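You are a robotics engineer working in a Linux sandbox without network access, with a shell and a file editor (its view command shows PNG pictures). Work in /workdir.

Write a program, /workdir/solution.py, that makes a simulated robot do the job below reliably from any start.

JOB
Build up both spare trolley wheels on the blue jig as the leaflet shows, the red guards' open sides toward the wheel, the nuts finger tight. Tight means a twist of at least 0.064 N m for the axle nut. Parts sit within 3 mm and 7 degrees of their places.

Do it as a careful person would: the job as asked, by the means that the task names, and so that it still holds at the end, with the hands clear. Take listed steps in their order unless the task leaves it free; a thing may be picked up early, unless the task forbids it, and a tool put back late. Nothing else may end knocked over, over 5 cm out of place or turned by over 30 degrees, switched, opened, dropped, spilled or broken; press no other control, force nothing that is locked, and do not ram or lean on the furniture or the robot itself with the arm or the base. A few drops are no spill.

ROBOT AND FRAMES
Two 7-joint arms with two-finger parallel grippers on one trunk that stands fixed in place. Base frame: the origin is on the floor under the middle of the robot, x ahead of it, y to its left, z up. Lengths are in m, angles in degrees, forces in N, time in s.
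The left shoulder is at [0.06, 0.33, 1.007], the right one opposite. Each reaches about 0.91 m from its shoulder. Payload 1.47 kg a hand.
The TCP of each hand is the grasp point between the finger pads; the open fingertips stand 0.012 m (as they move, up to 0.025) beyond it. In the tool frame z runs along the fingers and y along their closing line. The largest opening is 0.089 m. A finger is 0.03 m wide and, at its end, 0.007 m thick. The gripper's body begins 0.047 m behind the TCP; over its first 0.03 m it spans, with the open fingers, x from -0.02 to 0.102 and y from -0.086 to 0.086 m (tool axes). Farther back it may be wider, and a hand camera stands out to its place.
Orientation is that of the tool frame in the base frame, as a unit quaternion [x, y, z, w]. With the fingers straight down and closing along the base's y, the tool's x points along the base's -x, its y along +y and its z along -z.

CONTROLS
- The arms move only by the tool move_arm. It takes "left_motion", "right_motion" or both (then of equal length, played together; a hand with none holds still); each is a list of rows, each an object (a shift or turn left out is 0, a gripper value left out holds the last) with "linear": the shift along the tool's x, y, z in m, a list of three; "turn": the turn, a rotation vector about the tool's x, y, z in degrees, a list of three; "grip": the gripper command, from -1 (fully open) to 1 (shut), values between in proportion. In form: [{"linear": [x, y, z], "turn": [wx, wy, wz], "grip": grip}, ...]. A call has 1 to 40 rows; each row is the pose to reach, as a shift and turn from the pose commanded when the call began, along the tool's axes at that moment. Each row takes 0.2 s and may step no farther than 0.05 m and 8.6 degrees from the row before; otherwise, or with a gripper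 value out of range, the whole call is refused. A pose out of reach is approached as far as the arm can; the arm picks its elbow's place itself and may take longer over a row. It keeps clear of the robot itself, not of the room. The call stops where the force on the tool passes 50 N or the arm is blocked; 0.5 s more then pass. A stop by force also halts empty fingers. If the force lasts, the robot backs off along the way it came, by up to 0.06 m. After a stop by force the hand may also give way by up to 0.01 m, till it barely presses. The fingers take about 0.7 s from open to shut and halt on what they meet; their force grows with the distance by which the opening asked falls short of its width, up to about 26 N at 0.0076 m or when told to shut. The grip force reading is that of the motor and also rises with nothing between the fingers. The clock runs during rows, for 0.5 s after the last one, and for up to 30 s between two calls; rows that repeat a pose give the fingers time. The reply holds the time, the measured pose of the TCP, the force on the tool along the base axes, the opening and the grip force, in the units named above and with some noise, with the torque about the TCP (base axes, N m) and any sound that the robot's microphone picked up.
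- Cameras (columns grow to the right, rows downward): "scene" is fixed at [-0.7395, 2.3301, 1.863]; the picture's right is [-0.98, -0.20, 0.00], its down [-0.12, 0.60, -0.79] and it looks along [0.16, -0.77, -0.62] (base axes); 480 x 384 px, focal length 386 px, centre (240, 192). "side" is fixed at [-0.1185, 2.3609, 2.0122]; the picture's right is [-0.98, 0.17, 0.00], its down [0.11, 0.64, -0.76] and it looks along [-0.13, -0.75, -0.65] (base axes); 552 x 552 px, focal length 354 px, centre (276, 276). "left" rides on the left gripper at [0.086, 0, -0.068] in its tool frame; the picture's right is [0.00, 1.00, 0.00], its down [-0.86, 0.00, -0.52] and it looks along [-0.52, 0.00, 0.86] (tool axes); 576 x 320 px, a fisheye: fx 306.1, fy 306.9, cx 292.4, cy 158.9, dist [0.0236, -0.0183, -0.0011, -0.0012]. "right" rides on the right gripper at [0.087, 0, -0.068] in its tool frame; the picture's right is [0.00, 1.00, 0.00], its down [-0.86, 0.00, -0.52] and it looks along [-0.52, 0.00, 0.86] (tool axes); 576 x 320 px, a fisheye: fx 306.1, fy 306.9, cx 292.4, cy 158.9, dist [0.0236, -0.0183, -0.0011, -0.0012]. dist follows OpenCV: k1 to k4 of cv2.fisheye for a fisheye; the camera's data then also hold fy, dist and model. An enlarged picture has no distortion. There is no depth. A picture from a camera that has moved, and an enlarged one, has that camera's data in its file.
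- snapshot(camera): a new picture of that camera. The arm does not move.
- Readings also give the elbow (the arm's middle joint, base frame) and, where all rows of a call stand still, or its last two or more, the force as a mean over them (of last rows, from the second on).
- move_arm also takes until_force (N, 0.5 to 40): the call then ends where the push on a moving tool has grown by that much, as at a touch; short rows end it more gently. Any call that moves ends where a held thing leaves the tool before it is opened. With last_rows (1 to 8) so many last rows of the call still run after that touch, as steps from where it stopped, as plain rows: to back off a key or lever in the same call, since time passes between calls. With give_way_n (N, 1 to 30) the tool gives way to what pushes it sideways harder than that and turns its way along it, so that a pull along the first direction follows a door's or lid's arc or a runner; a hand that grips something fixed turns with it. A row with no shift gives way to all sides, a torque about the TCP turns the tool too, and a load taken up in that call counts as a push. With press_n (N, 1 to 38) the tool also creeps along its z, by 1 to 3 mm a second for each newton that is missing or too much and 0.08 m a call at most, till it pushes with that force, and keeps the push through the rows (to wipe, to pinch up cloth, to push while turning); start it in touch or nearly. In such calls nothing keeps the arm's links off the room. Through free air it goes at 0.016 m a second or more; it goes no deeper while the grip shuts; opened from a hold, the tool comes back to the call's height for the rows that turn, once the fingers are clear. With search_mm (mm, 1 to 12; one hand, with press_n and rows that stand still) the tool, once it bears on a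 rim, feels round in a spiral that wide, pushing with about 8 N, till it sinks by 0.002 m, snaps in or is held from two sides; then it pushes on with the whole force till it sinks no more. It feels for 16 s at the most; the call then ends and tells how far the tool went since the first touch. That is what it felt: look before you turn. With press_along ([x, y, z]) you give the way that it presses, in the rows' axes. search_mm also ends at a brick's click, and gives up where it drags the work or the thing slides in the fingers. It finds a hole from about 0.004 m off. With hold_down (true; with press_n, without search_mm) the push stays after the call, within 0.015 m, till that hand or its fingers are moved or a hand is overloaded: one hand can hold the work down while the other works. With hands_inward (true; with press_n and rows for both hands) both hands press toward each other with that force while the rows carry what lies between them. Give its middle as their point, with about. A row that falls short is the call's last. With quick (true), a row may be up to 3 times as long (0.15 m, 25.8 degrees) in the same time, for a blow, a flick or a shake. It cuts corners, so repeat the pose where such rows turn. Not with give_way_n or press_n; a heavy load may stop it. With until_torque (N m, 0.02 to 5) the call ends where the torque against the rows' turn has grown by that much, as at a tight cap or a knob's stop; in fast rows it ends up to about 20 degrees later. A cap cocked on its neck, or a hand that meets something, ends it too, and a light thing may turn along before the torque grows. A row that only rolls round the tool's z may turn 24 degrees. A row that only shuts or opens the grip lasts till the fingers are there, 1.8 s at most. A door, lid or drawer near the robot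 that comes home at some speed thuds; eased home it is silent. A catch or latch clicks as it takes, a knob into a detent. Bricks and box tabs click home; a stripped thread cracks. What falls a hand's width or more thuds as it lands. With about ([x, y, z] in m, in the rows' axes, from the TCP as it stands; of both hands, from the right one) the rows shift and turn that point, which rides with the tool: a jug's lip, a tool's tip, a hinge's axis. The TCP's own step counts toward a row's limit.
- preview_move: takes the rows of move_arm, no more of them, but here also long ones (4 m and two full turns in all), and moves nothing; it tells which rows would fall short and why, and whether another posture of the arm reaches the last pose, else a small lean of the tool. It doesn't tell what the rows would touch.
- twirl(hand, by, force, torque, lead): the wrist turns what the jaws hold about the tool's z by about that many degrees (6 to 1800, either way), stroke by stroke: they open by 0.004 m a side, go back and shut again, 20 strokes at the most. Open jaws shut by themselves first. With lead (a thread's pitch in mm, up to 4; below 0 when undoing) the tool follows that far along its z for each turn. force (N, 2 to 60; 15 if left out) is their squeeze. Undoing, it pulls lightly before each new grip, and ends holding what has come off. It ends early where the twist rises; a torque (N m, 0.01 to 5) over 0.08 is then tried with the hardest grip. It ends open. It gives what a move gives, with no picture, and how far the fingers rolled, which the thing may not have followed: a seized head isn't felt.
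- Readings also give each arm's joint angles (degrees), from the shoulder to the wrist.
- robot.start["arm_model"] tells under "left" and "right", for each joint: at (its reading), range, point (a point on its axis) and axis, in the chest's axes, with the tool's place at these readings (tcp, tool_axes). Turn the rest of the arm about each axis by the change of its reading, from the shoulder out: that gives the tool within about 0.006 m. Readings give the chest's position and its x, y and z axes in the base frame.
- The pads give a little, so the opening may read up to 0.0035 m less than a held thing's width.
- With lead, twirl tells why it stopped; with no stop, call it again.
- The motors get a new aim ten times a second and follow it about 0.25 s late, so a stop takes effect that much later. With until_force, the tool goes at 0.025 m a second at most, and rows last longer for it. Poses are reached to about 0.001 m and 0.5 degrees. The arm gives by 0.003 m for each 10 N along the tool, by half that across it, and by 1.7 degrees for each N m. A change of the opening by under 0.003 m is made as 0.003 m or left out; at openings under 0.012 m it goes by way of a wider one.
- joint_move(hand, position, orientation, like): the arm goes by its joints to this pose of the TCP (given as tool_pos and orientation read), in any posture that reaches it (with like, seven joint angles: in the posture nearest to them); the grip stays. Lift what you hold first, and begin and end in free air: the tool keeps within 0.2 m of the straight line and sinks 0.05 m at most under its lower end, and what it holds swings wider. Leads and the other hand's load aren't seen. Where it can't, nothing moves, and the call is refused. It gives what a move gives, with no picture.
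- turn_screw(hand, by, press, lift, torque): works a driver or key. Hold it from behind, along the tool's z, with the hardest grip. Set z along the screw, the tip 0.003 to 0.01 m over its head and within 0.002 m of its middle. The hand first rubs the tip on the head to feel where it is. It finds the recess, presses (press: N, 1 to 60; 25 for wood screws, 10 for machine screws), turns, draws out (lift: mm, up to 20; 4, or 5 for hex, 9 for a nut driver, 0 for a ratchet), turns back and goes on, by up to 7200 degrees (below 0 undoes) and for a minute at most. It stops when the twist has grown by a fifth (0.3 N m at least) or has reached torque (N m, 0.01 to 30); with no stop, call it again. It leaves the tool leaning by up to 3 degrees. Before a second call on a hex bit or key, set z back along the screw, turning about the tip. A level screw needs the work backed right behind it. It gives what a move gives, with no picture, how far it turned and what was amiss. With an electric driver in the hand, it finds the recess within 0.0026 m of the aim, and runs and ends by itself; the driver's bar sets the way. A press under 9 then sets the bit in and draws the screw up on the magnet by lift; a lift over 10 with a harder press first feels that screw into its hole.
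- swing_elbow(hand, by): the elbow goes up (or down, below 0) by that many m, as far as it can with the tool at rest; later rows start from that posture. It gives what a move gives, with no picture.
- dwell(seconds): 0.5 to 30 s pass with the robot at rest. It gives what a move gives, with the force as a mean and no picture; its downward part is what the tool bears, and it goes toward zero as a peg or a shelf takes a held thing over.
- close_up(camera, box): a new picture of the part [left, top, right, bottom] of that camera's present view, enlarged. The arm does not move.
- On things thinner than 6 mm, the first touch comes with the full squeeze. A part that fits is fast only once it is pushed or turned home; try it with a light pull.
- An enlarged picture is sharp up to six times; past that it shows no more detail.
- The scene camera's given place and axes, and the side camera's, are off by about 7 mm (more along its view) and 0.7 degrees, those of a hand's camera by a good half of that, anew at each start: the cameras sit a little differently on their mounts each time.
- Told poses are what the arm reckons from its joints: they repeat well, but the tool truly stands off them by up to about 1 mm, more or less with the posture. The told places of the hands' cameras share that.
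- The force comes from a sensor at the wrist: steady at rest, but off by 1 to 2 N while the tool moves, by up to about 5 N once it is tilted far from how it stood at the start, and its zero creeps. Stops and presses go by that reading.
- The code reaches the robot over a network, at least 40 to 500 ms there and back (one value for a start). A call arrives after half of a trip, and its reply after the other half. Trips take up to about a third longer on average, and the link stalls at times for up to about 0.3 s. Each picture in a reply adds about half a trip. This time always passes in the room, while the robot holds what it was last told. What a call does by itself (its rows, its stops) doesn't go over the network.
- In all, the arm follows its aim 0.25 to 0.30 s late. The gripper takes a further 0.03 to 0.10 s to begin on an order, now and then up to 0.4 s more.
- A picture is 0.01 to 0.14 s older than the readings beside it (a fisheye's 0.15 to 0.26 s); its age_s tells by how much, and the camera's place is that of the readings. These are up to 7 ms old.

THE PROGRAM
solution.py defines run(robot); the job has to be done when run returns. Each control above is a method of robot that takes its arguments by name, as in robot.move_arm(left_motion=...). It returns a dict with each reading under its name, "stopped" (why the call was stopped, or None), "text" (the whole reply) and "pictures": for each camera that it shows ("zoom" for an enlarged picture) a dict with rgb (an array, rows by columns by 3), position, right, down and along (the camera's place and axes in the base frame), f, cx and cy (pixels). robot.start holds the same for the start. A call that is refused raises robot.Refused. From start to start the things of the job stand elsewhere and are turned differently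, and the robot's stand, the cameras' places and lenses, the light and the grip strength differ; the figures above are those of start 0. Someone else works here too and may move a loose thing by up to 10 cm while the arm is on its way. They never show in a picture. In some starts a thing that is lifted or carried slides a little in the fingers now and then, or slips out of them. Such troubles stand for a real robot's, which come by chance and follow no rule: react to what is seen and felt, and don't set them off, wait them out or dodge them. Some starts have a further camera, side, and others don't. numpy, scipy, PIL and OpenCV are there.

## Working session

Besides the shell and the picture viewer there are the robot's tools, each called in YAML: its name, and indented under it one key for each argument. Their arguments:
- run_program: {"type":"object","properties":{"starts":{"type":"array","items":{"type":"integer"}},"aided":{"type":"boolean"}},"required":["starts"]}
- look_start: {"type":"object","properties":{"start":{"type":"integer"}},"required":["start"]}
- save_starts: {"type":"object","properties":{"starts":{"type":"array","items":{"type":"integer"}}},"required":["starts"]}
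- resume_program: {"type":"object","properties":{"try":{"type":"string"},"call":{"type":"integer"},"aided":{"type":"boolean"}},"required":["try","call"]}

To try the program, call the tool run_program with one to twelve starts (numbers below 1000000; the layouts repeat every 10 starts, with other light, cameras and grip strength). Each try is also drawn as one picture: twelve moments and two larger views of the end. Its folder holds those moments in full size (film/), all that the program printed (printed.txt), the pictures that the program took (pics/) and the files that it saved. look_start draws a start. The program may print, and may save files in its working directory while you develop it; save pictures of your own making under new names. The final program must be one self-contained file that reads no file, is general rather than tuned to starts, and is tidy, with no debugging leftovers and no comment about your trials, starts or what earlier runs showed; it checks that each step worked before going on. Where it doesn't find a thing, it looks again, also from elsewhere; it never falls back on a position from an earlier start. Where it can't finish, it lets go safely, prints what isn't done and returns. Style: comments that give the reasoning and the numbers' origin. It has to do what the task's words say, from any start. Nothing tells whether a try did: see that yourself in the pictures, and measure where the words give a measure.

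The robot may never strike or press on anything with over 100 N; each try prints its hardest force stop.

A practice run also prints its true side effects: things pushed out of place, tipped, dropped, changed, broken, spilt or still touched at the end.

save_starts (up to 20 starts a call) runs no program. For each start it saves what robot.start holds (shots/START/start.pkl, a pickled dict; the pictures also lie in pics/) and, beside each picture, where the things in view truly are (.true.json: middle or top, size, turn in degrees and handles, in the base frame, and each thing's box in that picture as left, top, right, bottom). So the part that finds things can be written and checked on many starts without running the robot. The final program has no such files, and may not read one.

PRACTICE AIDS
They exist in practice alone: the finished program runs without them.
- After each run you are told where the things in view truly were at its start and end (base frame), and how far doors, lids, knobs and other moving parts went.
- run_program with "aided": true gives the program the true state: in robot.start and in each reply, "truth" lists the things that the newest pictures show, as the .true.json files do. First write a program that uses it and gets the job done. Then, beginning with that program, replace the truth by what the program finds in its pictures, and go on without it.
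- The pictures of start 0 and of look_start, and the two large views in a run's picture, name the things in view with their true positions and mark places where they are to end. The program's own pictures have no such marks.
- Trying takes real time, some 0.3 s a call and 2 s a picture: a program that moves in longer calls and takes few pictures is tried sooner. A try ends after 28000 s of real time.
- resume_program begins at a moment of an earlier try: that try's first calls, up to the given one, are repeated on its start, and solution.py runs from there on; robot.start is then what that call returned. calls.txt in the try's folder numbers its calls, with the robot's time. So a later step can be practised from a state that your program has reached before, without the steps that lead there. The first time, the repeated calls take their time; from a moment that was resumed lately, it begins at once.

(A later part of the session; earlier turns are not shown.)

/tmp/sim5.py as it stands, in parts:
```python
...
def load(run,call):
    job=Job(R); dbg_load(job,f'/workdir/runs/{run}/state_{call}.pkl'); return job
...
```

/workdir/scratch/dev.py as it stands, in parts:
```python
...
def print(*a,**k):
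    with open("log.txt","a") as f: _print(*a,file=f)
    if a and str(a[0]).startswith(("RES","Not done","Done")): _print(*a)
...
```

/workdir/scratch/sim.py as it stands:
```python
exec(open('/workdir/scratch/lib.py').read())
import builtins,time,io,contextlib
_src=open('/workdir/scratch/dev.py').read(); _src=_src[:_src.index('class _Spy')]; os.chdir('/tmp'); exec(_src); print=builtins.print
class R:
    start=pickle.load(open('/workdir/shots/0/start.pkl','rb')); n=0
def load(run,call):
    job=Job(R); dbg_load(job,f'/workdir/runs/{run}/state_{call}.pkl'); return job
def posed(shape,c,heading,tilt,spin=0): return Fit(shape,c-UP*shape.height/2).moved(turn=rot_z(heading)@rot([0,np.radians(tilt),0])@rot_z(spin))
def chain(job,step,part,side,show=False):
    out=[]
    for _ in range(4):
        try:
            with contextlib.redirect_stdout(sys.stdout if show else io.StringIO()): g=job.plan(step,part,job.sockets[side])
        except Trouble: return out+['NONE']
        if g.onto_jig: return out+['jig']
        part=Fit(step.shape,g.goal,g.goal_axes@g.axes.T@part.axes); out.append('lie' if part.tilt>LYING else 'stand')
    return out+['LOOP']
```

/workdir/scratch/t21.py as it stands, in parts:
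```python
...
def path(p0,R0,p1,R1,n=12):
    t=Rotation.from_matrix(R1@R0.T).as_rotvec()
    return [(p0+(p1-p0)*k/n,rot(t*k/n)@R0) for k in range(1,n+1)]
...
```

run_program:
  starts: [120,121,122,123,124,125,126,127,128,129,130,131]

```text
start 120: the program ran to its end; ended at 1343 s after 490 calls; force stops 0; side effects: none; picture: runs/035_start120/film.png
truly, at the start (base frame, m): axle bolt middle [0.605, -0.129, 0.761], turned -22.0 degrees; thread guard middle [0.595, 0.256, 0.762], turned 13.0 degrees; thread guard middle [0.679, 0.276, 0.756], turned 13.0 degrees; ball bearing middle [0.628, -0.225, 0.761], turned 10.0 degrees; ball bearing middle [0.637, -0.28, 0.761], turned 10.0 degrees; brass spacer middle [0.685, -0.215, 0.763], turned 10.0 degrees; spare wheel middle [0.81, 0.03, 0.752], turned -119.0 degrees; axle bolt middle [0.562, -0.358, 0.761], turned -72.0 degrees; thread guard middle [0.615, 0.172, 0.762], turned 13.0 degrees; thread guard middle [0.699, 0.192, 0.756], turned 13.0 degrees; ball bearing middle [0.647, -0.335, 0.761], turned 10.0 degrees; ball bearing middle [0.657, -0.39, 0.761], turned 10.0 degrees; brass spacer middle [0.695, -0.27, 0.763], turned 10.0 degrees; spare wheel middle [0.904, 0.173, 0.752], turned -93.0 degrees; axle nut middle [0.704, -0.325, 0.761], turned 10.0 degrees; axle nut middle [0.714, -0.38, 0.761], turned 10.0 degrees
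truly, at the end (base frame, m): axle bolt middle [0.685, 0.03, 0.781], turned -34.0 degrees; thread guard middle [0.685, -0.1, 0.769], turned -22.0 degrees; thread guard middle [0.685, 0.03, 0.79], turned 96.0 degrees; ball bearing middle [0.685, 0.03, 0.771], turned 30.0 degrees; ball bearing middle [0.685, 0.03, 0.788], turned 24.0 degrees; brass spacer middle [0.685, -0.1, 0.78], turned 5.0 degrees; spare wheel middle [0.685, 0.03, 0.78], turned -123.0 degrees; axle bolt middle [0.685, -0.1, 0.781], turned -34.0 degrees; thread guard middle [0.685, 0.03, 0.769], turned 3.0 degrees; thread guard middle [0.685, -0.1, 0.79], turned -80.0 degrees; ball bearing middle [0.685, -0.1, 0.771], turned 24.0 degrees; ball bearing middle [0.685, -0.1, 0.788], turned 5.0 degrees; brass spacer middle [0.685, 0.03, 0.78], turned 27.0 degrees; spare wheel middle [0.684, -0.1, 0.78], turned -130.0 degrees; axle nut middle [0.685, -0.1, 0.799], turned -126.0 degrees; axle nut middle [0.685, 0.03, 0.799], turned -122.0 degrees
Done: both wheels are built up and their nuts are tight.

start 121: the program ran to its end; ended at 1399 s after 483 calls; force stops 0; side effects: none; picture: runs/035_start121/film.png
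truly, at the start (base frame, m): axle bolt middle [0.526, -0.061, 0.761], turned 122.0 degrees; thread guard middle [0.596, 0.305, 0.762], turned -10.0 degrees; thread guard middle [0.681, 0.29, 0.756], turned -10.0 degrees; ball bearing middle [0.607, -0.237, 0.761], turned -6.0 degrees; ball bearing middle [0.601, -0.293, 0.761], turned -6.0 degrees; brass spacer middle [0.665, -0.243, 0.763], turned -6.0 degrees; spare wheel middle [0.815, 0.028, 0.752], turned -178.0 degrees; axle bolt middle [0.808, -0.148, 0.761], turned 57.0 degrees; thread guard middle [0.581, 0.221, 0.762], turned -10.0 degrees; thread guard middle [0.665, 0.205, 0.756], turned -10.0 degrees; ball bearing middle [0.595, -0.348, 0.761], turned -6.0 degrees; ball bearing middle [0.589, -0.404, 0.761], turned -6.0 degrees; brass spacer middle [0.659, -0.299, 0.763], turned -6.0 degrees; spare wheel middle [0.862, 0.208, 0.752], turned 61.0 degrees; axle nut middle [0.652, -0.355, 0.761], turned -6.0 degrees; axle nut middle [0.646, -0.41, 0.761], turned -6.0 degrees
truly, at the end (base frame, m): axle bolt middle [0.685, -0.1, 0.781], turned 86.0 degrees; thread guard middle [0.685, 0.03, 0.769], turned -35.0 degrees; thread guard middle [0.685, 0.03, 0.79], turned 112.0 degrees; ball bearing middle [0.685, -0.1, 0.788], turned 2.0 degrees; ball bearing middle [0.685, 0.03, 0.788], turned 29.0 degrees; brass spacer middle [0.685, -0.1, 0.78], turned 2.0 degrees; spare wheel middle [0.685, 0.03, 0.78], turned 172.0 degrees; axle bolt middle [0.685, 0.03, 0.781], turned 86.0 degrees; thread guard middle [0.685, -0.1, 0.769], turned -39.0 degrees; thread guard middle [0.685, -0.1, 0.79], turned 74.0 degrees; ball bearing middle [0.685, -0.1, 0.771], turned 5.0 degrees; ball bearing middle [0.685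, 0.03, 0.771], turned 22.0 degrees; brass spacer middle [0.685, 0.03, 0.78], turned 24.0 degrees; spare wheel middle [0.685, -0.1, 0.78], turned 33.0 degrees; axle nut middle [0.685, 0.03, 0.799], turned 176.0 degrees; axle nut middle [0.685, -0.1, 0.799], turned -134.0 degrees
Done: both wheels are built up and their nuts are tight.

start 122: the program ran to its end; ended at 2458 s after 868 calls; force stops 0; side effects: none; picture: runs/035_start122/film.png
truly, at the start (base frame, m): axle bolt middle [0.572, -0.383, 0.761], turned 110.0 degrees; thread guard middle [0.615, 0.279, 0.762], turned -29.0 degrees; thread guard middle [0.69, 0.237, 0.756], turned -29.0 degrees; ball bearing middle [0.648, -0.203, 0.761], turned -7.0 degrees; ball bearing middle [0.641, -0.259, 0.761], turned -7.0 degrees; brass spacer middle [0.705, -0.21, 0.763], turned -7.0 degrees; spare wheel middle [0.831, -0.054, 0.752], turned 171.0 degrees; axle bolt middle [0.699, -0.436, 0.761], turned 153.0 degrees; thread guard middle [0.573, 0.204, 0.762], turned -29.0 degrees; thread guard middle [0.649, 0.162, 0.756], turned -29.0 degrees; ball bearing middle [0.635, -0.314, 0.761], turned -7.0 degrees; ball bearing middle [0.628, -0.37, 0.761], turned -7.0 degrees; brass spacer middle [0.699, -0.266, 0.763], turned -7.0 degrees; spare wheel middle [0.915, 0.18, 0.752], turned -32.0 degrees; axle nut middle [0.692, -0.321, 0.761], turned -7.0 degrees; axle nut middle [0.686, -0.377, 0.761], turned -7.0 degrees
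truly, at the end (base frame, m): axle bolt middle [0.685, 0.03, 0.781], turned 146.0 degrees; thread guard middle [0.685, 0.03, 0.769], turned -56.0 degrees; thread guard middle [0.685, 0.03, 0.79], turned -20.0 degrees; ball bearing middle [0.685, 0.03, 0.788], turned -105.0 degrees; ball bearing middle [0.685, -0.1, 0.771], turned -1.0 degrees; brass spacer middle [0.685, -0.1, 0.78], turned -5.0 degrees; spare wheel middle [0.685, 0.03, 0.78], turned 175.0 degrees; axle bolt middle [0.685, -0.1, 0.781], turned -154.0 degrees; thread guard middle [0.685, -0.1, 0.769], turned -59.0 degrees; thread guard middle [0.685, -0.1, 0.79], turned -92.0 degrees; ball bearing middle [0.685, -0.1, 0.788], turned -9.0 degrees; ball bearing middle [0.685, 0.03, 0.771], turned 20.0 degrees; brass spacer middle [0.685, 0.03, 0.78], turned -40.0 degrees; spare wheel middle [0.685, -0.1, 0.78], turned -63.0 degrees; axle nut middle [0.685, 0.03, 0.799], turned 178.0 degrees; axle nut middle [0.685, -0.1, 0.799], turned 166.0 degrees
Done: both wheels are built up and their nuts are tight.

start 123: the program ran to its end; ended at 1558 s after 552 calls; force stops 0; side effects: none; picture: runs/035_start123/film.png
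truly, at the start (base frame, m): axle bolt middle [0.565, -0.097, 0.761], turned 19.0 degrees; thread guard middle [0.59, 0.315, 0.762], turned -7.0 degrees; thread guard middle [0.676, 0.305, 0.756], turned -7.0 degrees; ball bearing middle [0.658, -0.202, 0.761], turned -6.0 degrees; ball bearing middle [0.652, -0.257, 0.761], turned -6.0 degrees; brass spacer middle [0.715, -0.208, 0.763], turned -6.0 degrees; spare wheel middle [0.817, -0.018, 0.752], turned 46.0 degrees; axle bolt middle [0.564, -0.165, 0.761], turned -10.0 degrees; thread guard middle [0.58, 0.23, 0.762], turned -7.0 degrees; thread guard middle [0.665, 0.22, 0.756], turned -7.0 degrees; ball bearing middle [0.645, -0.313, 0.761], turned -6.0 degrees; ball bearing middle [0.639, -0.369, 0.761], turned -6.0 degrees; brass spacer middle [0.709, -0.264, 0.763], turned -6.0 degrees; spare wheel middle [0.883, 0.285, 0.752], turned 156.0 degrees; axle nut middle [0.703, -0.319, 0.761], turned -6.0 degrees; axle nut middle [0.697, -0.375, 0.761], turned -6.0 degrees
truly, at the end (base frame, m): axle bolt middle [0.685, 0.03, 0.781], turned 26.0 degrees; thread guard middle [0.685, -0.1, 0.769], turned -46.0 degrees; thread guard middle [0.685, 0.03, 0.79], turned -46.0 degrees; ball bearing middle [0.685, -0.1, 0.771], turned -1.0 degrees; ball bearing middle [0.685, 0.03, 0.788], turned -16.0 degrees; brass spacer middle [0.685, -0.1, 0.78], turned -8.0 degrees; spare wheel middle [0.685, 0.03, 0.78], turned 51.0 degrees; axle bolt middle [0.685, -0.1, 0.781], turned -34.0 degrees; thread guard middle [0.685, 0.03, 0.769], turned -27.0 degrees; thread guard middle [0.685, -0.1, 0.79], turned -62.0 degrees; ball bearing middle [0.685, -0.1, 0.788], turned -9.0 degrees; ball bearing middle [0.685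, 0.03, 0.771], turned -106.0 degrees; brass spacer middle [0.685, 0.03, 0.78], turned 14.0 degrees; spare wheel middle [0.685, -0.1, 0.78], turned 119.0 degrees; axle nut middle [0.685, 0.03, 0.799], turned -179.0 degrees; axle nut middle [0.685, -0.1, 0.799], turned 166.0 degrees
Done: both wheels are built up and their nuts are tight.

start 124: the program ran to its end; ended at 1396 s after 499 calls; force stops 0; side effects: none; picture: runs/035_start124/film.png
truly, at the start (base frame, m): axle bolt middle [0.769, -0.276, 0.761], turned -74.0 degrees; thread guard middle [0.604, 0.176, 0.762], turned -14.0 degrees; thread guard middle [0.687, 0.155, 0.756], turned -14.0 degrees; ball bearing middle [0.54, -0.324, 0.761], turned 0.0 degrees; ball bearing middle [0.54, -0.38, 0.761], turned 0.0 degrees; brass spacer middle [0.598, -0.324, 0.763], turned 0.0 degrees; spare wheel middle [0.82, -0.086, 0.752], turned -150.0 degrees; axle bolt middle [0.82, -0.535, 0.761], turned -104.0 degrees; thread guard middle [0.583, 0.092, 0.762], turned -14.0 degrees; thread guard middle [0.666, 0.072, 0.756], turned -14.0 degrees; ball bearing middle [0.54, -0.436, 0.761], turned 0.0 degrees; ball bearing middle [0.54, -0.492, 0.761], turned 0.0 degrees; brass spacer middle [0.598, -0.38, 0.763], turned 0.0 degrees; spare wheel middle [0.868, 0.131, 0.752], turned 100.0 degrees; axle nut middle [0.598, -0.436, 0.761], turned 0.0 degrees; axle nut middle [0.598, -0.492, 0.761], turned 0.0 degrees
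truly, at the end (base frame, m): axle bolt middle [0.685, -0.07, 0.781], turned -34.0 degrees; thread guard middle [0.685, -0.07, 0.769], turned -38.0 degrees; thread guard middle [0.685, -0.2, 0.79], turned 79.0 degrees; ball bearing middle [0.685, -0.2, 0.771], turned 2.0 degrees; ball bearing middle [0.685, -0.07, 0.788], turned -37.0 degrees; brass spacer middle [0.685, -0.07, 0.78], turned -8.0 degrees; spare wheel middle [0.685, -0.07, 0.78], turned -156.0 degrees; axle bolt middle [0.685, -0.2, 0.781], turned -94.0 degrees; thread guard middle [0.685, -0.2, 0.769], turned -49.0 degrees; thread guard middle [0.685, -0.07, 0.79], turned -168.0 degrees; ball bearing middle [0.685, -0.2, 0.788], turned 2.0 degrees; brass spacer middle [0.685, -0.2, 0.78], turned 3.0 degrees; spare wheel middle [0.685, -0.201, 0.78], turned 62.0 degrees; axle nut middle [0.685, -0.2, 0.799], turned -143.0 degrees; axle nut middle [0.685, -0.07, 0.799], turned -125.0 degrees; axle parts board middle [0.598, -0.408, 0.751], turned -90.0 degrees
Done: both wheels are built up and their nuts are tight.

start 125: the program ran to its end; ended at 1343 s after 499 calls; force stops 0; side effects: none; picture: runs/035_start125/film.png
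truly, at the start (base frame, m): axle bolt middle [0.558, -0.333, 0.761], turned -95.0 degrees; thread guard middle [0.582, 0.177, 0.762], turned -7.0 degrees; thread guard middle [0.667, 0.167, 0.756], turned -7.0 degrees; ball bearing middle [0.633, -0.321, 0.761], turned 4.0 degrees; ball bearing middle [0.636, -0.376, 0.761], turned 4.0 degrees; brass spacer middle [0.69, -0.317, 0.763], turned 4.0 degrees; spare wheel middle [0.545, -0.077, 0.752], turned -83.0 degrees; axle bolt middle [0.552, -0.462, 0.761], turned -105.0 degrees; thread guard middle [0.571, 0.092, 0.762], turned -7.0 degrees; thread guard middle [0.657, 0.081, 0.756], turned -7.0 degrees; ball bearing middle [0.64, -0.432, 0.761], turned 4.0 degrees; ball bearing middle [0.643, -0.488, 0.761], turned 4.0 degrees; brass spacer middle [0.694, -0.373, 0.763], turned 4.0 degrees; spare wheel middle [0.815, -0.032, 0.752], turned 98.0 degrees; axle nut middle [0.697, -0.429, 0.761], turned 4.0 degrees; axle nut middle [0.701, -0.485, 0.761], turned 4.0 degrees
truly, at the end (base frame, m): axle bolt middle [0.685, -0.07, 0.781], turned -94.0 degrees; thread guard middle [0.685, -0.2, 0.769], turned -43.0 degrees; thread guard middle [0.685, -0.2, 0.79], turned -104.0 degrees; ball bearing middle [0.685, -0.2, 0.788], turned 10.0 degrees; ball bearing middle [0.685, -0.07, 0.788], turned 22.0 degrees; brass spacer middle [0.685, -0.07, 0.78], turned 19.0 degrees; spare wheel middle [0.685, -0.2, 0.78], turned -100.0 degrees; axle bolt middle [0.685, -0.2, 0.781], turned -94.0 degrees; thread guard middle [0.685, -0.07, 0.769], turned -28.0 degrees; thread guard middle [0.685, -0.07, 0.79], turned 42.0 degrees; ball bearing middle [0.685, -0.2, 0.771], turned 24.0 degrees; brass spacer middle [0.685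, -0.2, 0.78], turned 16.0 degrees; spare wheel middle [0.685, -0.07, 0.78], turned 95.0 degrees; axle nut middle [0.685, -0.2, 0.799], turned -142.0 degrees; axle nut middle [0.685, -0.07, 0.799], turned -132.0 degrees; pink box left front ear middle [0.564, 0.426, 0.741], turned to -0.0 degrees (shut 90.0, open 0.0)
truly, parts that move: pink box left front ear turns from 90 (shut) to 0 (open) degrees: -0 at the start, -0 to -0 on the way, -0 at the end
Done: both wheels are built up and their nuts are tight.

start 126: the program ran to its end; ended at 1621 s after 517 calls; force stops 0; side effects: none; picture: runs/035_start126/film.png
truly, at the start (base frame, m): axle bolt middle [0.531, -0.38, 0.761], turned 62.0 degrees; thread guard middle [0.596, 0.281, 0.762], turned 14.0 degrees; thread guard middle [0.679, 0.302, 0.756], turned 14.0 degrees; ball bearing middle [0.584, -0.215, 0.761], turned 5.0 degrees; ball bearing middle [0.589, -0.27, 0.761], turned 5.0 degrees; brass spacer middle [0.642, -0.209, 0.763], turned 5.0 degrees; spare wheel middle [0.821, 0.035, 0.752], turned 59.0 degrees; axle bolt middle [0.867, -0.301, 0.761], turned 145.0 degrees; thread guard middle [0.617, 0.198, 0.762], turned 14.0 degrees; thread guard middle [0.7, 0.219, 0.756], turned 14.0 degrees; ball bearing middle [0.594, -0.326, 0.761], turned 5.0 degrees; ball bearing middle [0.599, -0.382, 0.761], turned 5.0 degrees; brass spacer middle [0.647, -0.265, 0.763], turned 5.0 degrees; spare wheel middle [0.889, 0.195, 0.752], turned 18.0 degrees; axle nut middle [0.652, -0.321, 0.761], turned 5.0 degrees; axle nut middle [0.657, -0.377, 0.761], turned 5.0 degrees
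truly, at the end (base frame, m): axle bolt middle [0.685, -0.1, 0.781], turned 86.0 degrees; thread guard middle [0.685, -0.1, 0.769], turned -22.0 degrees; thread guard middle [0.685, 0.03, 0.79], turned -105.0 degrees; ball bearing middle [0.685, 0.03, 0.771], turned 15.0 degrees; ball bearing middle [0.685, -0.1, 0.788], turned -88.0 degrees; brass spacer middle [0.685, 0.03, 0.78], turned 10.0 degrees; spare wheel middle [0.685, 0.03, 0.78], turned 46.0 degrees; axle bolt middle [0.685, 0.03, 0.781], turned 146.0 degrees; thread guard middle [0.685, 0.03, 0.769], turned -4.0 degrees; thread guard middle [0.685, -0.1, 0.79], turned -151.0 degrees; ball bearing middle [0.685, 0.03, 0.788], turned -19.0 degrees; ball bearing middle [0.685, -0.1, 0.771], turned 29.0 degrees; brass spacer middle [0.685, -0.1, 0.78], turned -31.0 degrees; spare wheel middle [0.685, -0.1, 0.78], turned -13.0 degrees; axle nut middle [0.685, 0.03, 0.799], turned -124.0 degrees; axle nut middle [0.685, -0.1, 0.799], turned -134.0 degrees
Done: both wheels are built up and their nuts are tight.

start 127: the program ran to its end; ended at 1446 s after 525 calls; force stops 0; side effects: none; picture: runs/035_start127/film.png
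truly, at the start (base frame, m): 
truly, at the end (base frame, m): axle bolt middle [0.685, -0.02, 0.781], turned -94.0 degrees; thread guard middle [0.685, -0.02, 0.769], turned -56.0 degrees; thread guard middle [0.685, -0.02, 0.79], turned -87.0 degrees; ball bearing middle [0.685, -0.15, 0.788], turned -31.0 degrees; ball bearing middle [0.685, -0.02, 0.788], turned -19.0 degrees; brass spacer middle [0.685, -0.02, 0.78], turned -6.0 degrees; spare wheel middle [0.685, -0.02, 0.78], turned -10.0 degrees; axle bolt middle [0.685, -0.15, 0.781], turned -154.0 degrees; thread guard middle [0.685, -0.15, 0.769], turned -65.0 degrees; thread guard middle [0.685, -0.15, 0.79], turned -4.0 degrees; ball bearing middle [0.685, -0.15, 0.771], turned 7.0 degrees; ball bearing middle [0.685, -0.02, 0.771], turned 28.0 degrees; brass spacer middle [0.685, -0.15, 0.78], turned -4.0 degrees; spare wheel middle [0.685, -0.15, 0.78], turned -142.0 degrees; axle nut middle [0.685, -0.02, 0.799], turned 178.0 degrees; axle nut middle [0.685, -0.15, 0.799], turned -135.0 degrees
Done: both wheels are built up and their nuts are tight.

start 128: the program ran to its end; ended at 1438 s after 488 calls; force stops 0; side effects: none; picture: runs/035_start128/film.png
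truly, at the start (base frame, m): axle bolt middle [0.567, -0.157, 0.761], turned 65.0 degrees; thread guard middle [0.562, 0.288, 0.762], turned -2.0 degrees; thread guard middle [0.648, 0.286, 0.756], turned -2.0 degrees; ball bearing middle [0.673, -0.208, 0.761], turned -1.0 degrees; ball bearing middle [0.672, -0.264, 0.761], turned -1.0 degrees; brass spacer middle [0.731, -0.209, 0.763], turned -1.0 degrees; spare wheel middle [0.874, 0.154, 0.752], turned -124.0 degrees; axle bolt middle [0.553, -0.088, 0.761], turned -7.0 degrees; thread guard middle [0.56, 0.202, 0.762], turned -2.0 degrees; thread guard middle [0.646, 0.2, 0.756], turned -2.0 degrees; ball bearing middle [0.671, -0.32, 0.761], turned -1.0 degrees; ball bearing middle [0.671, -0.376, 0.761], turned -1.0 degrees; brass spacer middle [0.73, -0.265, 0.763], turned -1.0 degrees; spare wheel middle [0.908, 0.29, 0.752], turned 172.0 degrees; axle nut middle [0.729, -0.321, 0.761], turned -1.0 degrees; axle nut middle [0.729, -0.377, 0.761], turned -1.0 degrees
truly, at the end (base frame, m): axle bolt middle [0.685, 0.03, 0.781], turned 86.0 degrees; thread guard middle [0.685, -0.1, 0.769], turned -41.0 degrees; thread guard middle [0.685, 0.03, 0.79], turned -94.0 degrees; ball bearing middle [0.685, 0.03, 0.771], turned 9.0 degrees; ball bearing middle [0.685, 0.03, 0.788], turned -13.0 degrees; brass spacer middle [0.685, -0.1, 0.78], turned -39.0 degrees; spare wheel middle [0.685, -0.1, 0.78], turned -158.0 degrees; axle bolt middle [0.685, -0.1, 0.781], turned -34.0 degrees; thread guard middle [0.685, 0.03, 0.769], turned -15.0 degrees; thread guard middle [0.685, -0.1, 0.79], turned -91.0 degrees; ball bearing middle [0.685, -0.1, 0.788], turned -70.0 degrees; ball bearing middle [0.685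, -0.1, 0.771], turned 20.0 degrees; brass spacer middle [0.685, 0.03, 0.78], turned 3.0 degrees; spare wheel middle [0.685, 0.03, 0.78], turned 146.0 degrees; axle nut middle [0.685, 0.03, 0.799], turned 177.0 degrees; axle nut middle [0.685, -0.1, 0.799], turned -124.0 degrees
Done: both wheels are built up and their nuts are tight.

start 129: the program ran to its end; ended at 1366 s after 494 calls; force stops 0; side effects: none; picture: runs/035_start129/film.png
truly, at the start (base frame, m): axle bolt middle [0.593, -0.227, 0.761], turned -105.0 degrees; thread guard middle [0.585, 0.176, 0.762], turned 16.0 degrees; thread guard middle [0.668, 0.2, 0.756], turned 16.0 degrees; ball bearing middle [0.612, -0.353, 0.761], turned 0.0 degrees; ball bearing middle [0.613, -0.409, 0.761], turned 0.0 degrees; brass spacer middle [0.67, -0.353, 0.763], turned 0.0 degrees; spare wheel middle [0.849, -0.001, 0.752], turned -95.0 degrees; axle bolt middle [0.703, -0.515, 0.771], turned 45.0 degrees; thread guard middle [0.609, 0.094, 0.762], turned 16.0 degrees; thread guard middle [0.692, 0.118, 0.756], turned 16.0 degrees; ball bearing middle [0.613, -0.465, 0.761], turned 0.0 degrees; ball bearing middle [0.614, -0.521, 0.761], turned 0.0 degrees; brass spacer middle [0.671, -0.409, 0.763], turned 0.0 degrees; spare wheel middle [0.896, 0.143, 0.752], turned 34.0 degrees; axle nut middle [0.671, -0.465, 0.761], turned 0.0 degrees; axle nut middle [0.672, -0.521, 0.761], turned 0.0 degrees
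truly, at the end (base frame, m): axle bolt middle [0.685, -0.07, 0.781], turned -94.0 degrees; thread guard middle [0.685, -0.2, 0.769], turned -19.0 degrees; thread guard middle [0.685, -0.07, 0.79], turned 44.0 degrees; ball bearing middle [0.685, -0.2, 0.788], turned -59.0 degrees; ball bearing middle [0.685, -0.2, 0.771], turned 17.0 degrees; brass spacer middle [0.685, -0.07, 0.78], turned 15.0 degrees; spare wheel middle [0.685, -0.07, 0.78], turned -109.0 degrees; axle bolt middle [0.685, -0.2, 0.781], turned 86.0 degrees; thread guard middle [0.685, -0.07, 0.769], turned -5.0 degrees; thread guard middle [0.685, -0.2, 0.79], turned 117.0 degrees; brass spacer middle [0.685, -0.2, 0.78], turned -15.0 degrees; spare wheel middle [0.685, -0.2, 0.78], turned 3.0 degrees; axle nut middle [0.685, -0.2, 0.799], turned -142.0 degrees; axle nut middle [0.685, -0.07, 0.799], turned -131.0 degrees; pink box left front ear middle [0.564, 0.426, 0.741], turned to -0.0 degrees (shut 90.0, open 0.0); pink box inner wall middle [0.675, 0.372, 0.741], turned to 0.0 degrees (shut 90.0, open 0.0)
truly, parts that move: pink box left front ear turns from 90 (shut) to 0 (open) degrees: -0 at the start, -0 to -0 on the way, -0 at the end; pink box inner wall turns from 90 (shut) to 0 (open) degrees: 0 at the start, 0 to 0 on the way, 0 at the end
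Done: both wheels are built up and their nuts are tight.

start 130: the program ran to its end; ended at 1366 s after 499 calls; force stops 0; side effects: none; picture: runs/035_start130/film.png
truly, at the start (base frame, m): axle bolt middle [0.605, -0.129, 0.761], turned -22.0 degrees; thread guard middle [0.595, 0.256, 0.762], turned 13.0 degrees; thread guard middle [0.679, 0.276, 0.756], turned 13.0 degrees; ball bearing middle [0.628, -0.225, 0.761], turned 10.0 degrees; ball bearing middle [0.637, -0.28, 0.761], turned 10.0 degrees; brass spacer middle [0.685, -0.215, 0.763], turned 10.0 degrees; spare wheel middle [0.81, 0.03, 0.752], turned -119.0 degrees; axle bolt middle [0.562, -0.358, 0.761], turned -72.0 degrees; thread guard middle [0.615, 0.172, 0.762], turned 13.0 degrees; thread guard middle [0.699, 0.192, 0.756], turned 13.0 degrees; ball bearing middle [0.647, -0.335, 0.761], turned 10.0 degrees; ball bearing middle [0.657, -0.39, 0.761], turned 10.0 degrees; brass spacer middle [0.695, -0.27, 0.763], turned 10.0 degrees; spare wheel middle [0.904, 0.173, 0.752], turned -93.0 degrees; axle nut middle [0.704, -0.325, 0.761], turned 10.0 degrees; axle nut middle [0.714, -0.38, 0.761], turned 10.0 degrees
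truly, at the end (base frame, m): axle bolt middle [0.685, 0.03, 0.781], turned -34.0 degrees; thread guard middle [0.685, 0.03, 0.769], turned -7.0 degrees; thread guard middle [0.685, 0.03, 0.79], turned -25.0 degrees; ball bearing middle [0.685, 0.03, 0.771], turned 25.0 degrees; ball bearing middle [0.685, -0.1, 0.788], turned 31.0 degrees; brass spacer middle [0.685, -0.1, 0.78], turned 15.0 degrees; spare wheel middle [0.685, 0.03, 0.78], turned -130.0 degrees; axle bolt middle [0.685, -0.1, 0.781], turned -34.0 degrees; thread guard middle [0.685, -0.1, 0.769], turned -11.0 degrees; thread guard middle [0.685, -0.1, 0.79], turned 146.0 degrees; ball bearing middle [0.685, 0.03, 0.788], turned 65.0 degrees; ball bearing middle [0.685, -0.1, 0.771], turned 30.0 degrees; brass spacer middle [0.685, 0.03, 0.78], turned 43.0 degrees; spare wheel middle [0.685, -0.1, 0.78], turned -120.0 degrees; axle nut middle [0.685, 0.03, 0.799], turned -124.0 degrees; axle nut middle [0.685, -0.1, 0.799], turned -134.0 degrees
Done: both wheels are built up and their nuts are tight.

start 131: the program ran to its end; ended at 1316 s after 486 calls; force stops 0; side effects: none; picture: runs/035_start131/film.png
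truly, at the start (base frame, m): axle bolt middle [0.526, -0.061, 0.761], turned 122.0 degrees; thread guard middle [0.596, 0.305, 0.762], turned -10.0 degrees; thread guard middle [0.681, 0.29, 0.756], turned -10.0 degrees; ball bearing middle [0.607, -0.237, 0.761], turned -6.0 degrees; ball bearing middle [0.601, -0.293, 0.761], turned -6.0 degrees; brass spacer middle [0.665, -0.243, 0.763], turned -6.0 degrees; spare wheel middle [0.815, 0.028, 0.752], turned -178.0 degrees; thread guard middle [0.581, 0.221, 0.762], turned -10.0 degrees; thread guard middle [0.665, 0.205, 0.756], turned -10.0 degrees; ball bearing middle [0.595, -0.348, 0.761], turned -6.0 degrees; ball bearing middle [0.589, -0.404, 0.761], turned -6.0 degrees; brass spacer middle [0.659, -0.299, 0.763], turned -6.0 degrees; spare wheel middle [0.862, 0.208, 0.752], turned 61.0 degrees; axle nut middle [0.652, -0.355, 0.761], turned -6.0 degrees; axle nut middle [0.646, -0.41, 0.761], turned -6.0 degrees; axle parts board middle [0.656, -0.327, 0.751], turned -96.0 degrees
truly, at the end (base frame, m): axle bolt middle [0.685, 0.03, 0.781], turned 146.0 degrees; thread guard middle [0.685, 0.03, 0.769], turned -37.0 degrees; thread guard middle [0.685, 0.03, 0.79], turned -123.0 degrees; ball bearing middle [0.685, 0.03, 0.788], turned -15.0 degrees; ball bearing middle [0.685, -0.1, 0.788], turned -126.0 degrees; brass spacer middle [0.685, -0.1, 0.78], turned -33.0 degrees; spare wheel middle [0.685, 0.03, 0.78], turned 171.0 degrees; axle bolt middle [0.685, -0.1, 0.781], turned 87.0 degrees; thread guard middle [0.685, -0.1, 0.769], turned -46.0 degrees; thread guard middle [0.685, -0.1, 0.79], turned -177.0 degrees; ball bearing middle [0.685, -0.1, 0.771], turned -1.0 degrees; ball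 bearing middle [0.685, 0.03, 0.771], turned 31.0 degrees; brass spacer middle [0.685, 0.03, 0.78], turned 12.0 degrees; spare wheel middle [0.685, -0.1, 0.78], turned 24.0 degrees; axle nut middle [0.685, 0.03, 0.799], turned 179.0 degrees; axle nut middle [0.685, -0.1, 0.799], turned -133.0 degrees
Done: both wheels are built up and their nuts are tight.
```

```bash
cd /workdir; ls runs/035_start122 runs/035_start122/film | head -40; head -5 runs/035_start122/calls.txt | cut -c1-400; tail -30 runs/035_start122/calls.txt | cut -c1-300; cat runs/035_start122/printed.txt
```

```text
runs/035_start122:
calls.txt
film
film.png
pics
printed.txt
solution.py

runs/035_start122/film:
00_0s.png
01_63s.png
02_120s.png
03_207s.png
04_347s.png
05_538s.png
06_878s.png
07_1089s.png
08_1349s.png
09_1664s.png
10_2057s.png
11_2458s.png
1 3.7 s joint_move
2 7.7 s joint_move
3 10.9 s move_arm
4 11.3 s snapshot
5 12.0 s close_up
839 2292.1 s close_up
840 2292.7 s close_up
841 2295.2 s move_arm
842 2298.3 s move_arm
843 2317.0 s twirl
844 2321.2 s move_arm
845 2324.1 s move_arm
846 2325.4 s move_arm
847 2326.8 s move_arm
848 2328.9 s move_arm
849 2378.7 s twirl
850 2383.6 s move_arm
851 2385.4 s move_arm
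852 2386.6 s move_arm
853 2388.1 s move_arm
854 2389.8 s move_arm
855 2437.0 s twirl
856 2438.6 s move_arm
857 2440.3 s move_arm
858 2441.7 s move_arm
859 2443.2 s move_arm
860 2444.6 s move_arm
861 2446.1 s move_arm
862 2447.4 s move_arm
863 2449.0 s move_arm
864 2449.4 s close_up
865 2451.5 s move_arm
866 2451.8 s close_up
867 2456.6 s move_arm
868 2457.9 s joint_move
Done: both wheels are built up and their nuts are tight.
```

View /workdir/runs/035_start122/film.png

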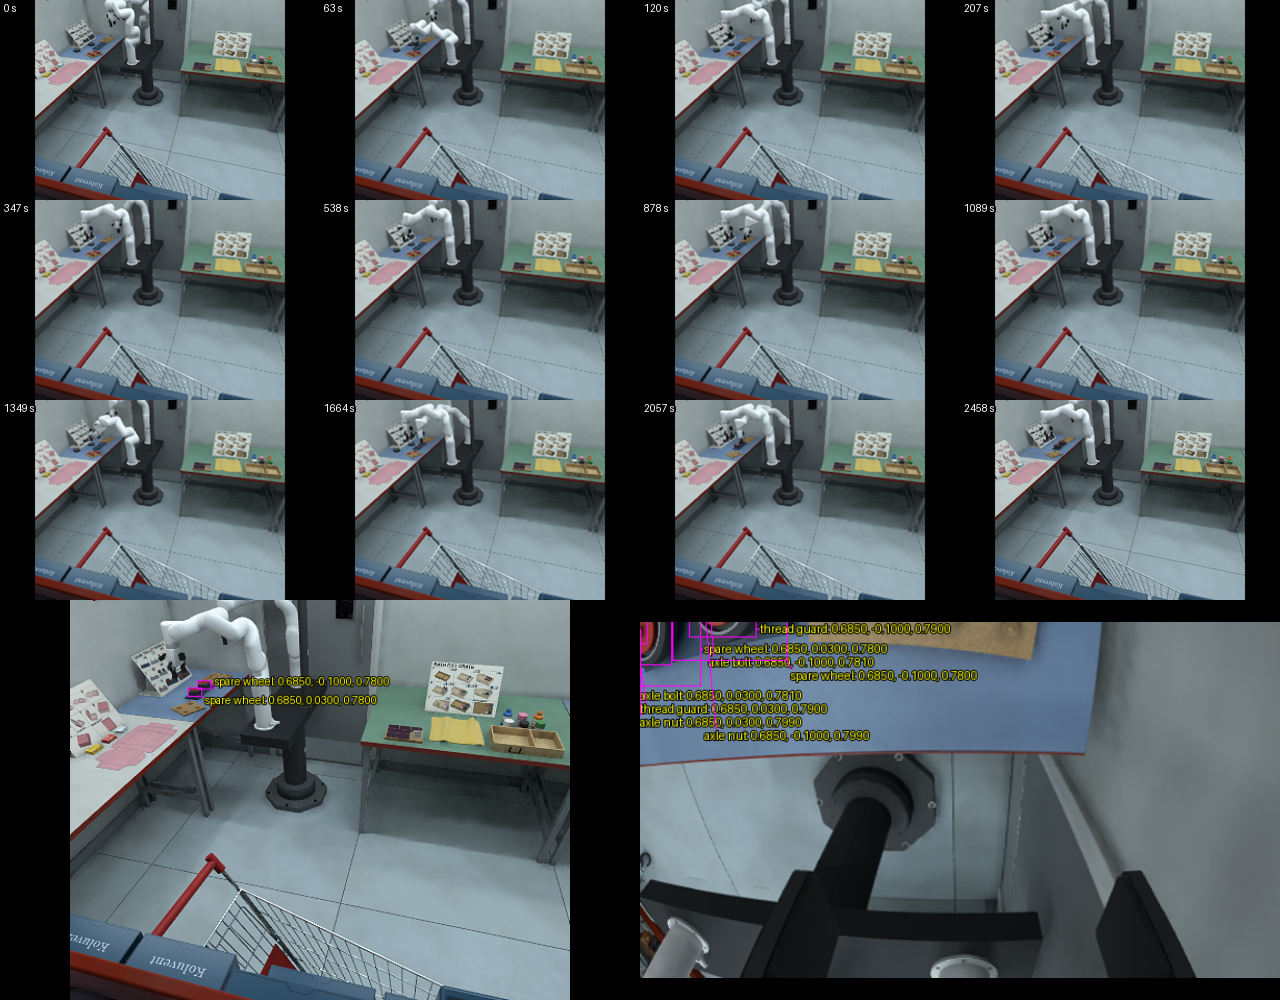

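```bash
cd /workdir; ls runs/035_start122/pics | wc -l; ls runs/035_start122/pics | tail -8; f=$(ls runs/035_start122/pics/*.json | tail -1); cat $f | cut -c1-900; cat scratch/rec.py scratch/mont2.py; ls /workdir/pics | head
```

```text
714
905_zoom.json
905_zoom.png
906_zoom.json
906_zoom.png
931_zoom.json
931_zoom.png
934_zoom.json
934_zoom.png
{"position": [0.7094, -0.0905, 0.9225], "right": [0.3453, -0.9386, -0.0003], "down": [-0.8268, -0.3044, 0.4731], "along": [-0.4442, -0.1631, -0.881], "f": 1033.1, "cx": 277.4, "cy": 598.9, "age_s": 0.247}
exec(open('/workdir/scratch/sim.py').read())
class Rec:
    """pictures of a recorded run, by my call numbers"""
    def __init__(s,run):
        s.run=run; s.dir='/workdir/runs/'+run; s.log=open(s.dir+'/log.txt').read().split('\n')
        s.moves={int(m.group(1)):l for l in s.log if (m:=re.match(r'#(\d+) ',l))}
        pics=[f for f in sorted(glob.glob(s.dir+'/pics/*.png'),key=lambda f:int(os.path.basename(f).split('_')[0])) if not os.path.basename(f).startswith('000')]
        gaps=[n for n in range(1,max(s.moves)+3) if n not in s.moves]
        s.pic=dict(zip(gaps,pics)); s.states=sorted(int(f.split('_')[-1][:-4]) for f in glob.glob(s.dir+'/state_*.pkl'))
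        s.job=load(run,s.states[0]) if s.states else None
    def side(s,n): return s.moves[max(k for k in s.moves if k<n)].split()[3]
    def view(s,n):
        p=loadpic(s.pic[n]); arm=getattr(s.job,s.side(n)) if s.job else None
        C,R=told(p); X=arm.mount_error if arm else np.zeros(6)
        return View(p,C+R@X[:3],R@rot(X[3:]),(),arm.blue if arm else 0)
    def before(s,pattern):
        """(line, number of the last move before it, step) for each log line that matches"""
        n=0; step=None
        for l in s.log:
            if m:=re.match(r'#(\d+) ',l): n=int(m.group(1))
            if l.startswith('STEP'): step=l[5:]
            if re.search(pattern,l): yield l,n,step
import sys,cv2,numpy as np,glob,os
out,cols,sz=sys.argv[1],int(sys.argv[2]),int(sys.argv[3]); fs=sys.argv[4:]
ims=[]
for f in fs:
    a=cv2.imread(f); s=sz/max(a.shape[:2]); a=cv2.resize(a,None,fx=s,fy=s,interpolation=cv2.INTER_AREA)
    cv2.putText(a,os.path.basename(f)[:-4][:28],(4,14),0,0.45,(0,255,255),1); ims.append(a)
H=max(i.shape[0] for i in ims)
ims=[cv2.copyMakeBorder(i,0,H-i.shape[0],0,sz-i.shape[1],0) for i in ims]
while len(ims)%cols: ims.append(np.zeros_like(ims[0]))
cv2.imwrite(out,np.vstack([np.hstack(ims[i:i+cols]) for i in range(0,len(ims),cols)]))
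```

```bash
cd /workdir; cat > scratch/t49.py <<'E'
import glob,json,os,cv2,numpy as np,itertools
tiles=[]
for s in range(120,132):
    d=f'/workdir/runs/035_start{s}'
    calls=[l.split() for l in open(d+'/calls.txt') if l[0].isdigit()]
    pics=[f for f in sorted(glob.glob(d+'/pics/*.png'),key=lambda f:int(os.path.basename(f).split('_')[0])) if not os.path.basename(f).startswith('000')]
    pc=[int(c[0]) for c in calls if c[3] in('close_up','snapshot')]
    assert len(pc)==len(pics),(s,len(pc),len(pics))
    pic=dict(zip(pc,pics)); z={n:json.load(open(f[:-4]+'.json'))['position'] for n,f in pic.items()}
    tw=[int(c[0]) for c in calls if c[3]=='twirl']
    # hunts: camera 0.23 m over the bench
    eps=[[n for n in g] for k,g in itertools.groupby(pc,key=lambda n:abs(z[n][2]-0.97)<0.008) if k]
    eps=[e for e in eps if len(e)>=4]
    # groups of twirls, and the plain moves after the last one of each
    groups=[]
    for n in tw:
        if groups and not any(groups[-1][-1]<p<n for p in pc): groups[-1].append(n)
        else: groups.append([n])
    after=[[p for p in pc if p>g[-1]][:2] for g in groups]
    print(s,'calls',len(calls),'twirls',[len(g) for g in groups],'moves after',[a[0]-g[-1]-1 for a,g in zip(after,groups)],'hunts',[(e[0],len(e)) for e in eps])
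    for a in after[-2:]:
        im=cv2.resize(cv2.imread(pic[a[1]]),(210,210),interpolation=cv2.INTER_AREA); cv2.putText(im,str(s),(4,16),0,0.55,(0,255,255),2); tiles.append(im)
    json.dump({'pic':pic,'eps':eps},open(f'/tmp/r{s}.json','w'))
cv2.imwrite('/workdir/scratch/end035.png',np.vstack([np.hstack(tiles[i:i+6]) for i in range(0,24,6)]))
E
python3 scratch/t49.py
```

```text
120 calls 490 twirls [3, 3] moves after [11, 11] hunts []
121 calls 483 twirls [3, 3] moves after [8, 7] hunts []
122 calls 868 twirls [4, 3] moves after [8, 8] hunts [(226, 118)]
123 calls 552 twirls [3, 3] moves after [9, 8] hunts [(202, 12), (371, 4)]
124 calls 499 twirls [3, 3] moves after [13, 8] hunts []
125 calls 499 twirls [3, 3] moves after [8, 7] hunts []
126 calls 517 twirls [3, 4] moves after [8, 8] hunts []
127 calls 525 twirls [3, 4] moves after [15, 8] hunts [(122, 8)]
128 calls 488 twirls [3, 3] moves after [10, 10] hunts []
129 calls 494 twirls [3, 3] moves after [8, 7] hunts []
130 calls 499 twirls [3, 3] moves after [7, 7] hunts [(244, 4)]
131 calls 486 twirls [3, 3] moves after [11, 12] hunts []
```

View /workdir/scratch/end035.png

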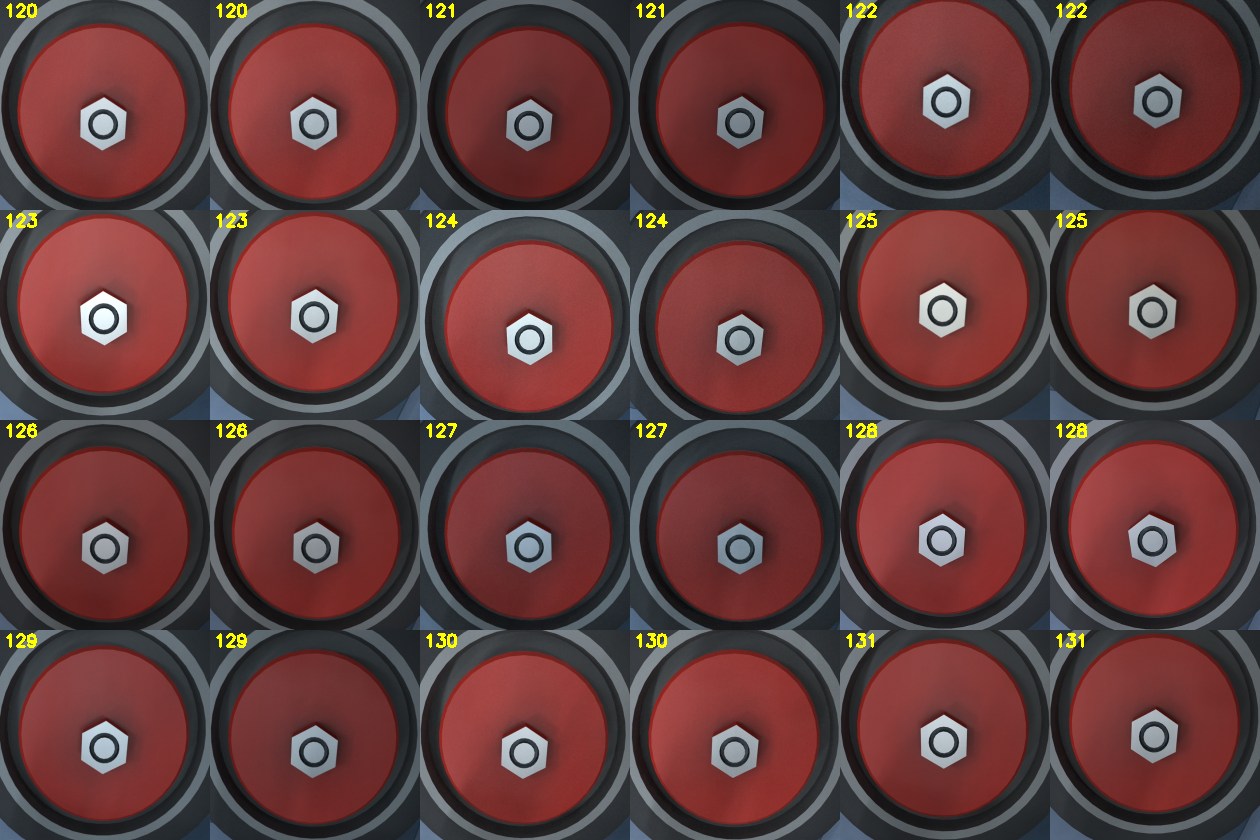

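```bash
cd /workdir; cat > scratch/t50.py <<'E'
import json,cv2,numpy as np
def row(s,ns):
    pic={int(k):v for k,v in json.load(open(f'/tmp/r{s}.json'))['pic'].items()}; keys=sorted(pic); out=[]
    for n in ns:
        k=keys[keys.index(n[0])+n[1]]; j=json.load(open(pic[k][:-4]+'.json'))
        im=cv2.resize(cv2.imread(pic[k]),(170,170),interpolation=cv2.INTER_AREA); cv2.putText(im,f'{s} #{k}',(3,14),0,0.5,(0,255,255),1); cv2.putText(im,'%.2f %.2f %.2f'%tuple(j['position']),(3,164),0,0.42,(0,255,255),1); out.append(im)
    return np.hstack(out)
rows=[row(122,[(226,i) for i in(-3,-2,-1,0,1,2,4,6)]),row(122,[(226,i) for i in(114,115,116,117,118,119,120,121)]),
 row(123,[(202,i) for i in(-3,-2,-1,0,2,10,12,13)]),row(123,[(371,i) for i in range(-3,5)]),row(130,[(244,i) for i in range(-3,5)]),row(127,[(122,i) for i in (0,2,3,4,6,7,8,9)])]
cv2.imwrite('/workdir/scratch/a.png',np.vstack(rows))
for s in (126,122):
    print(s,[l.split()[0] for l in open(f'/workdir/runs/035_start{s}/calls.txt') if 'snapshot' in l])
print(120,[l.split()[0] for l in open(f'/workdir/runs/035_start120/calls.txt') if 'snapshot' in l])
E
python3 scratch/t50.py
```

```text
126 ['4', '55', '63', '71', '79', '89', '97']
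122 ['4', '55', '63', '71', '79', '89', '97', '126', '134', '142', '150', '160', '166', '174', '182', '190', '198', '208', '216']
120 ['4', '55', '63', '71', '79', '89', '97']
```

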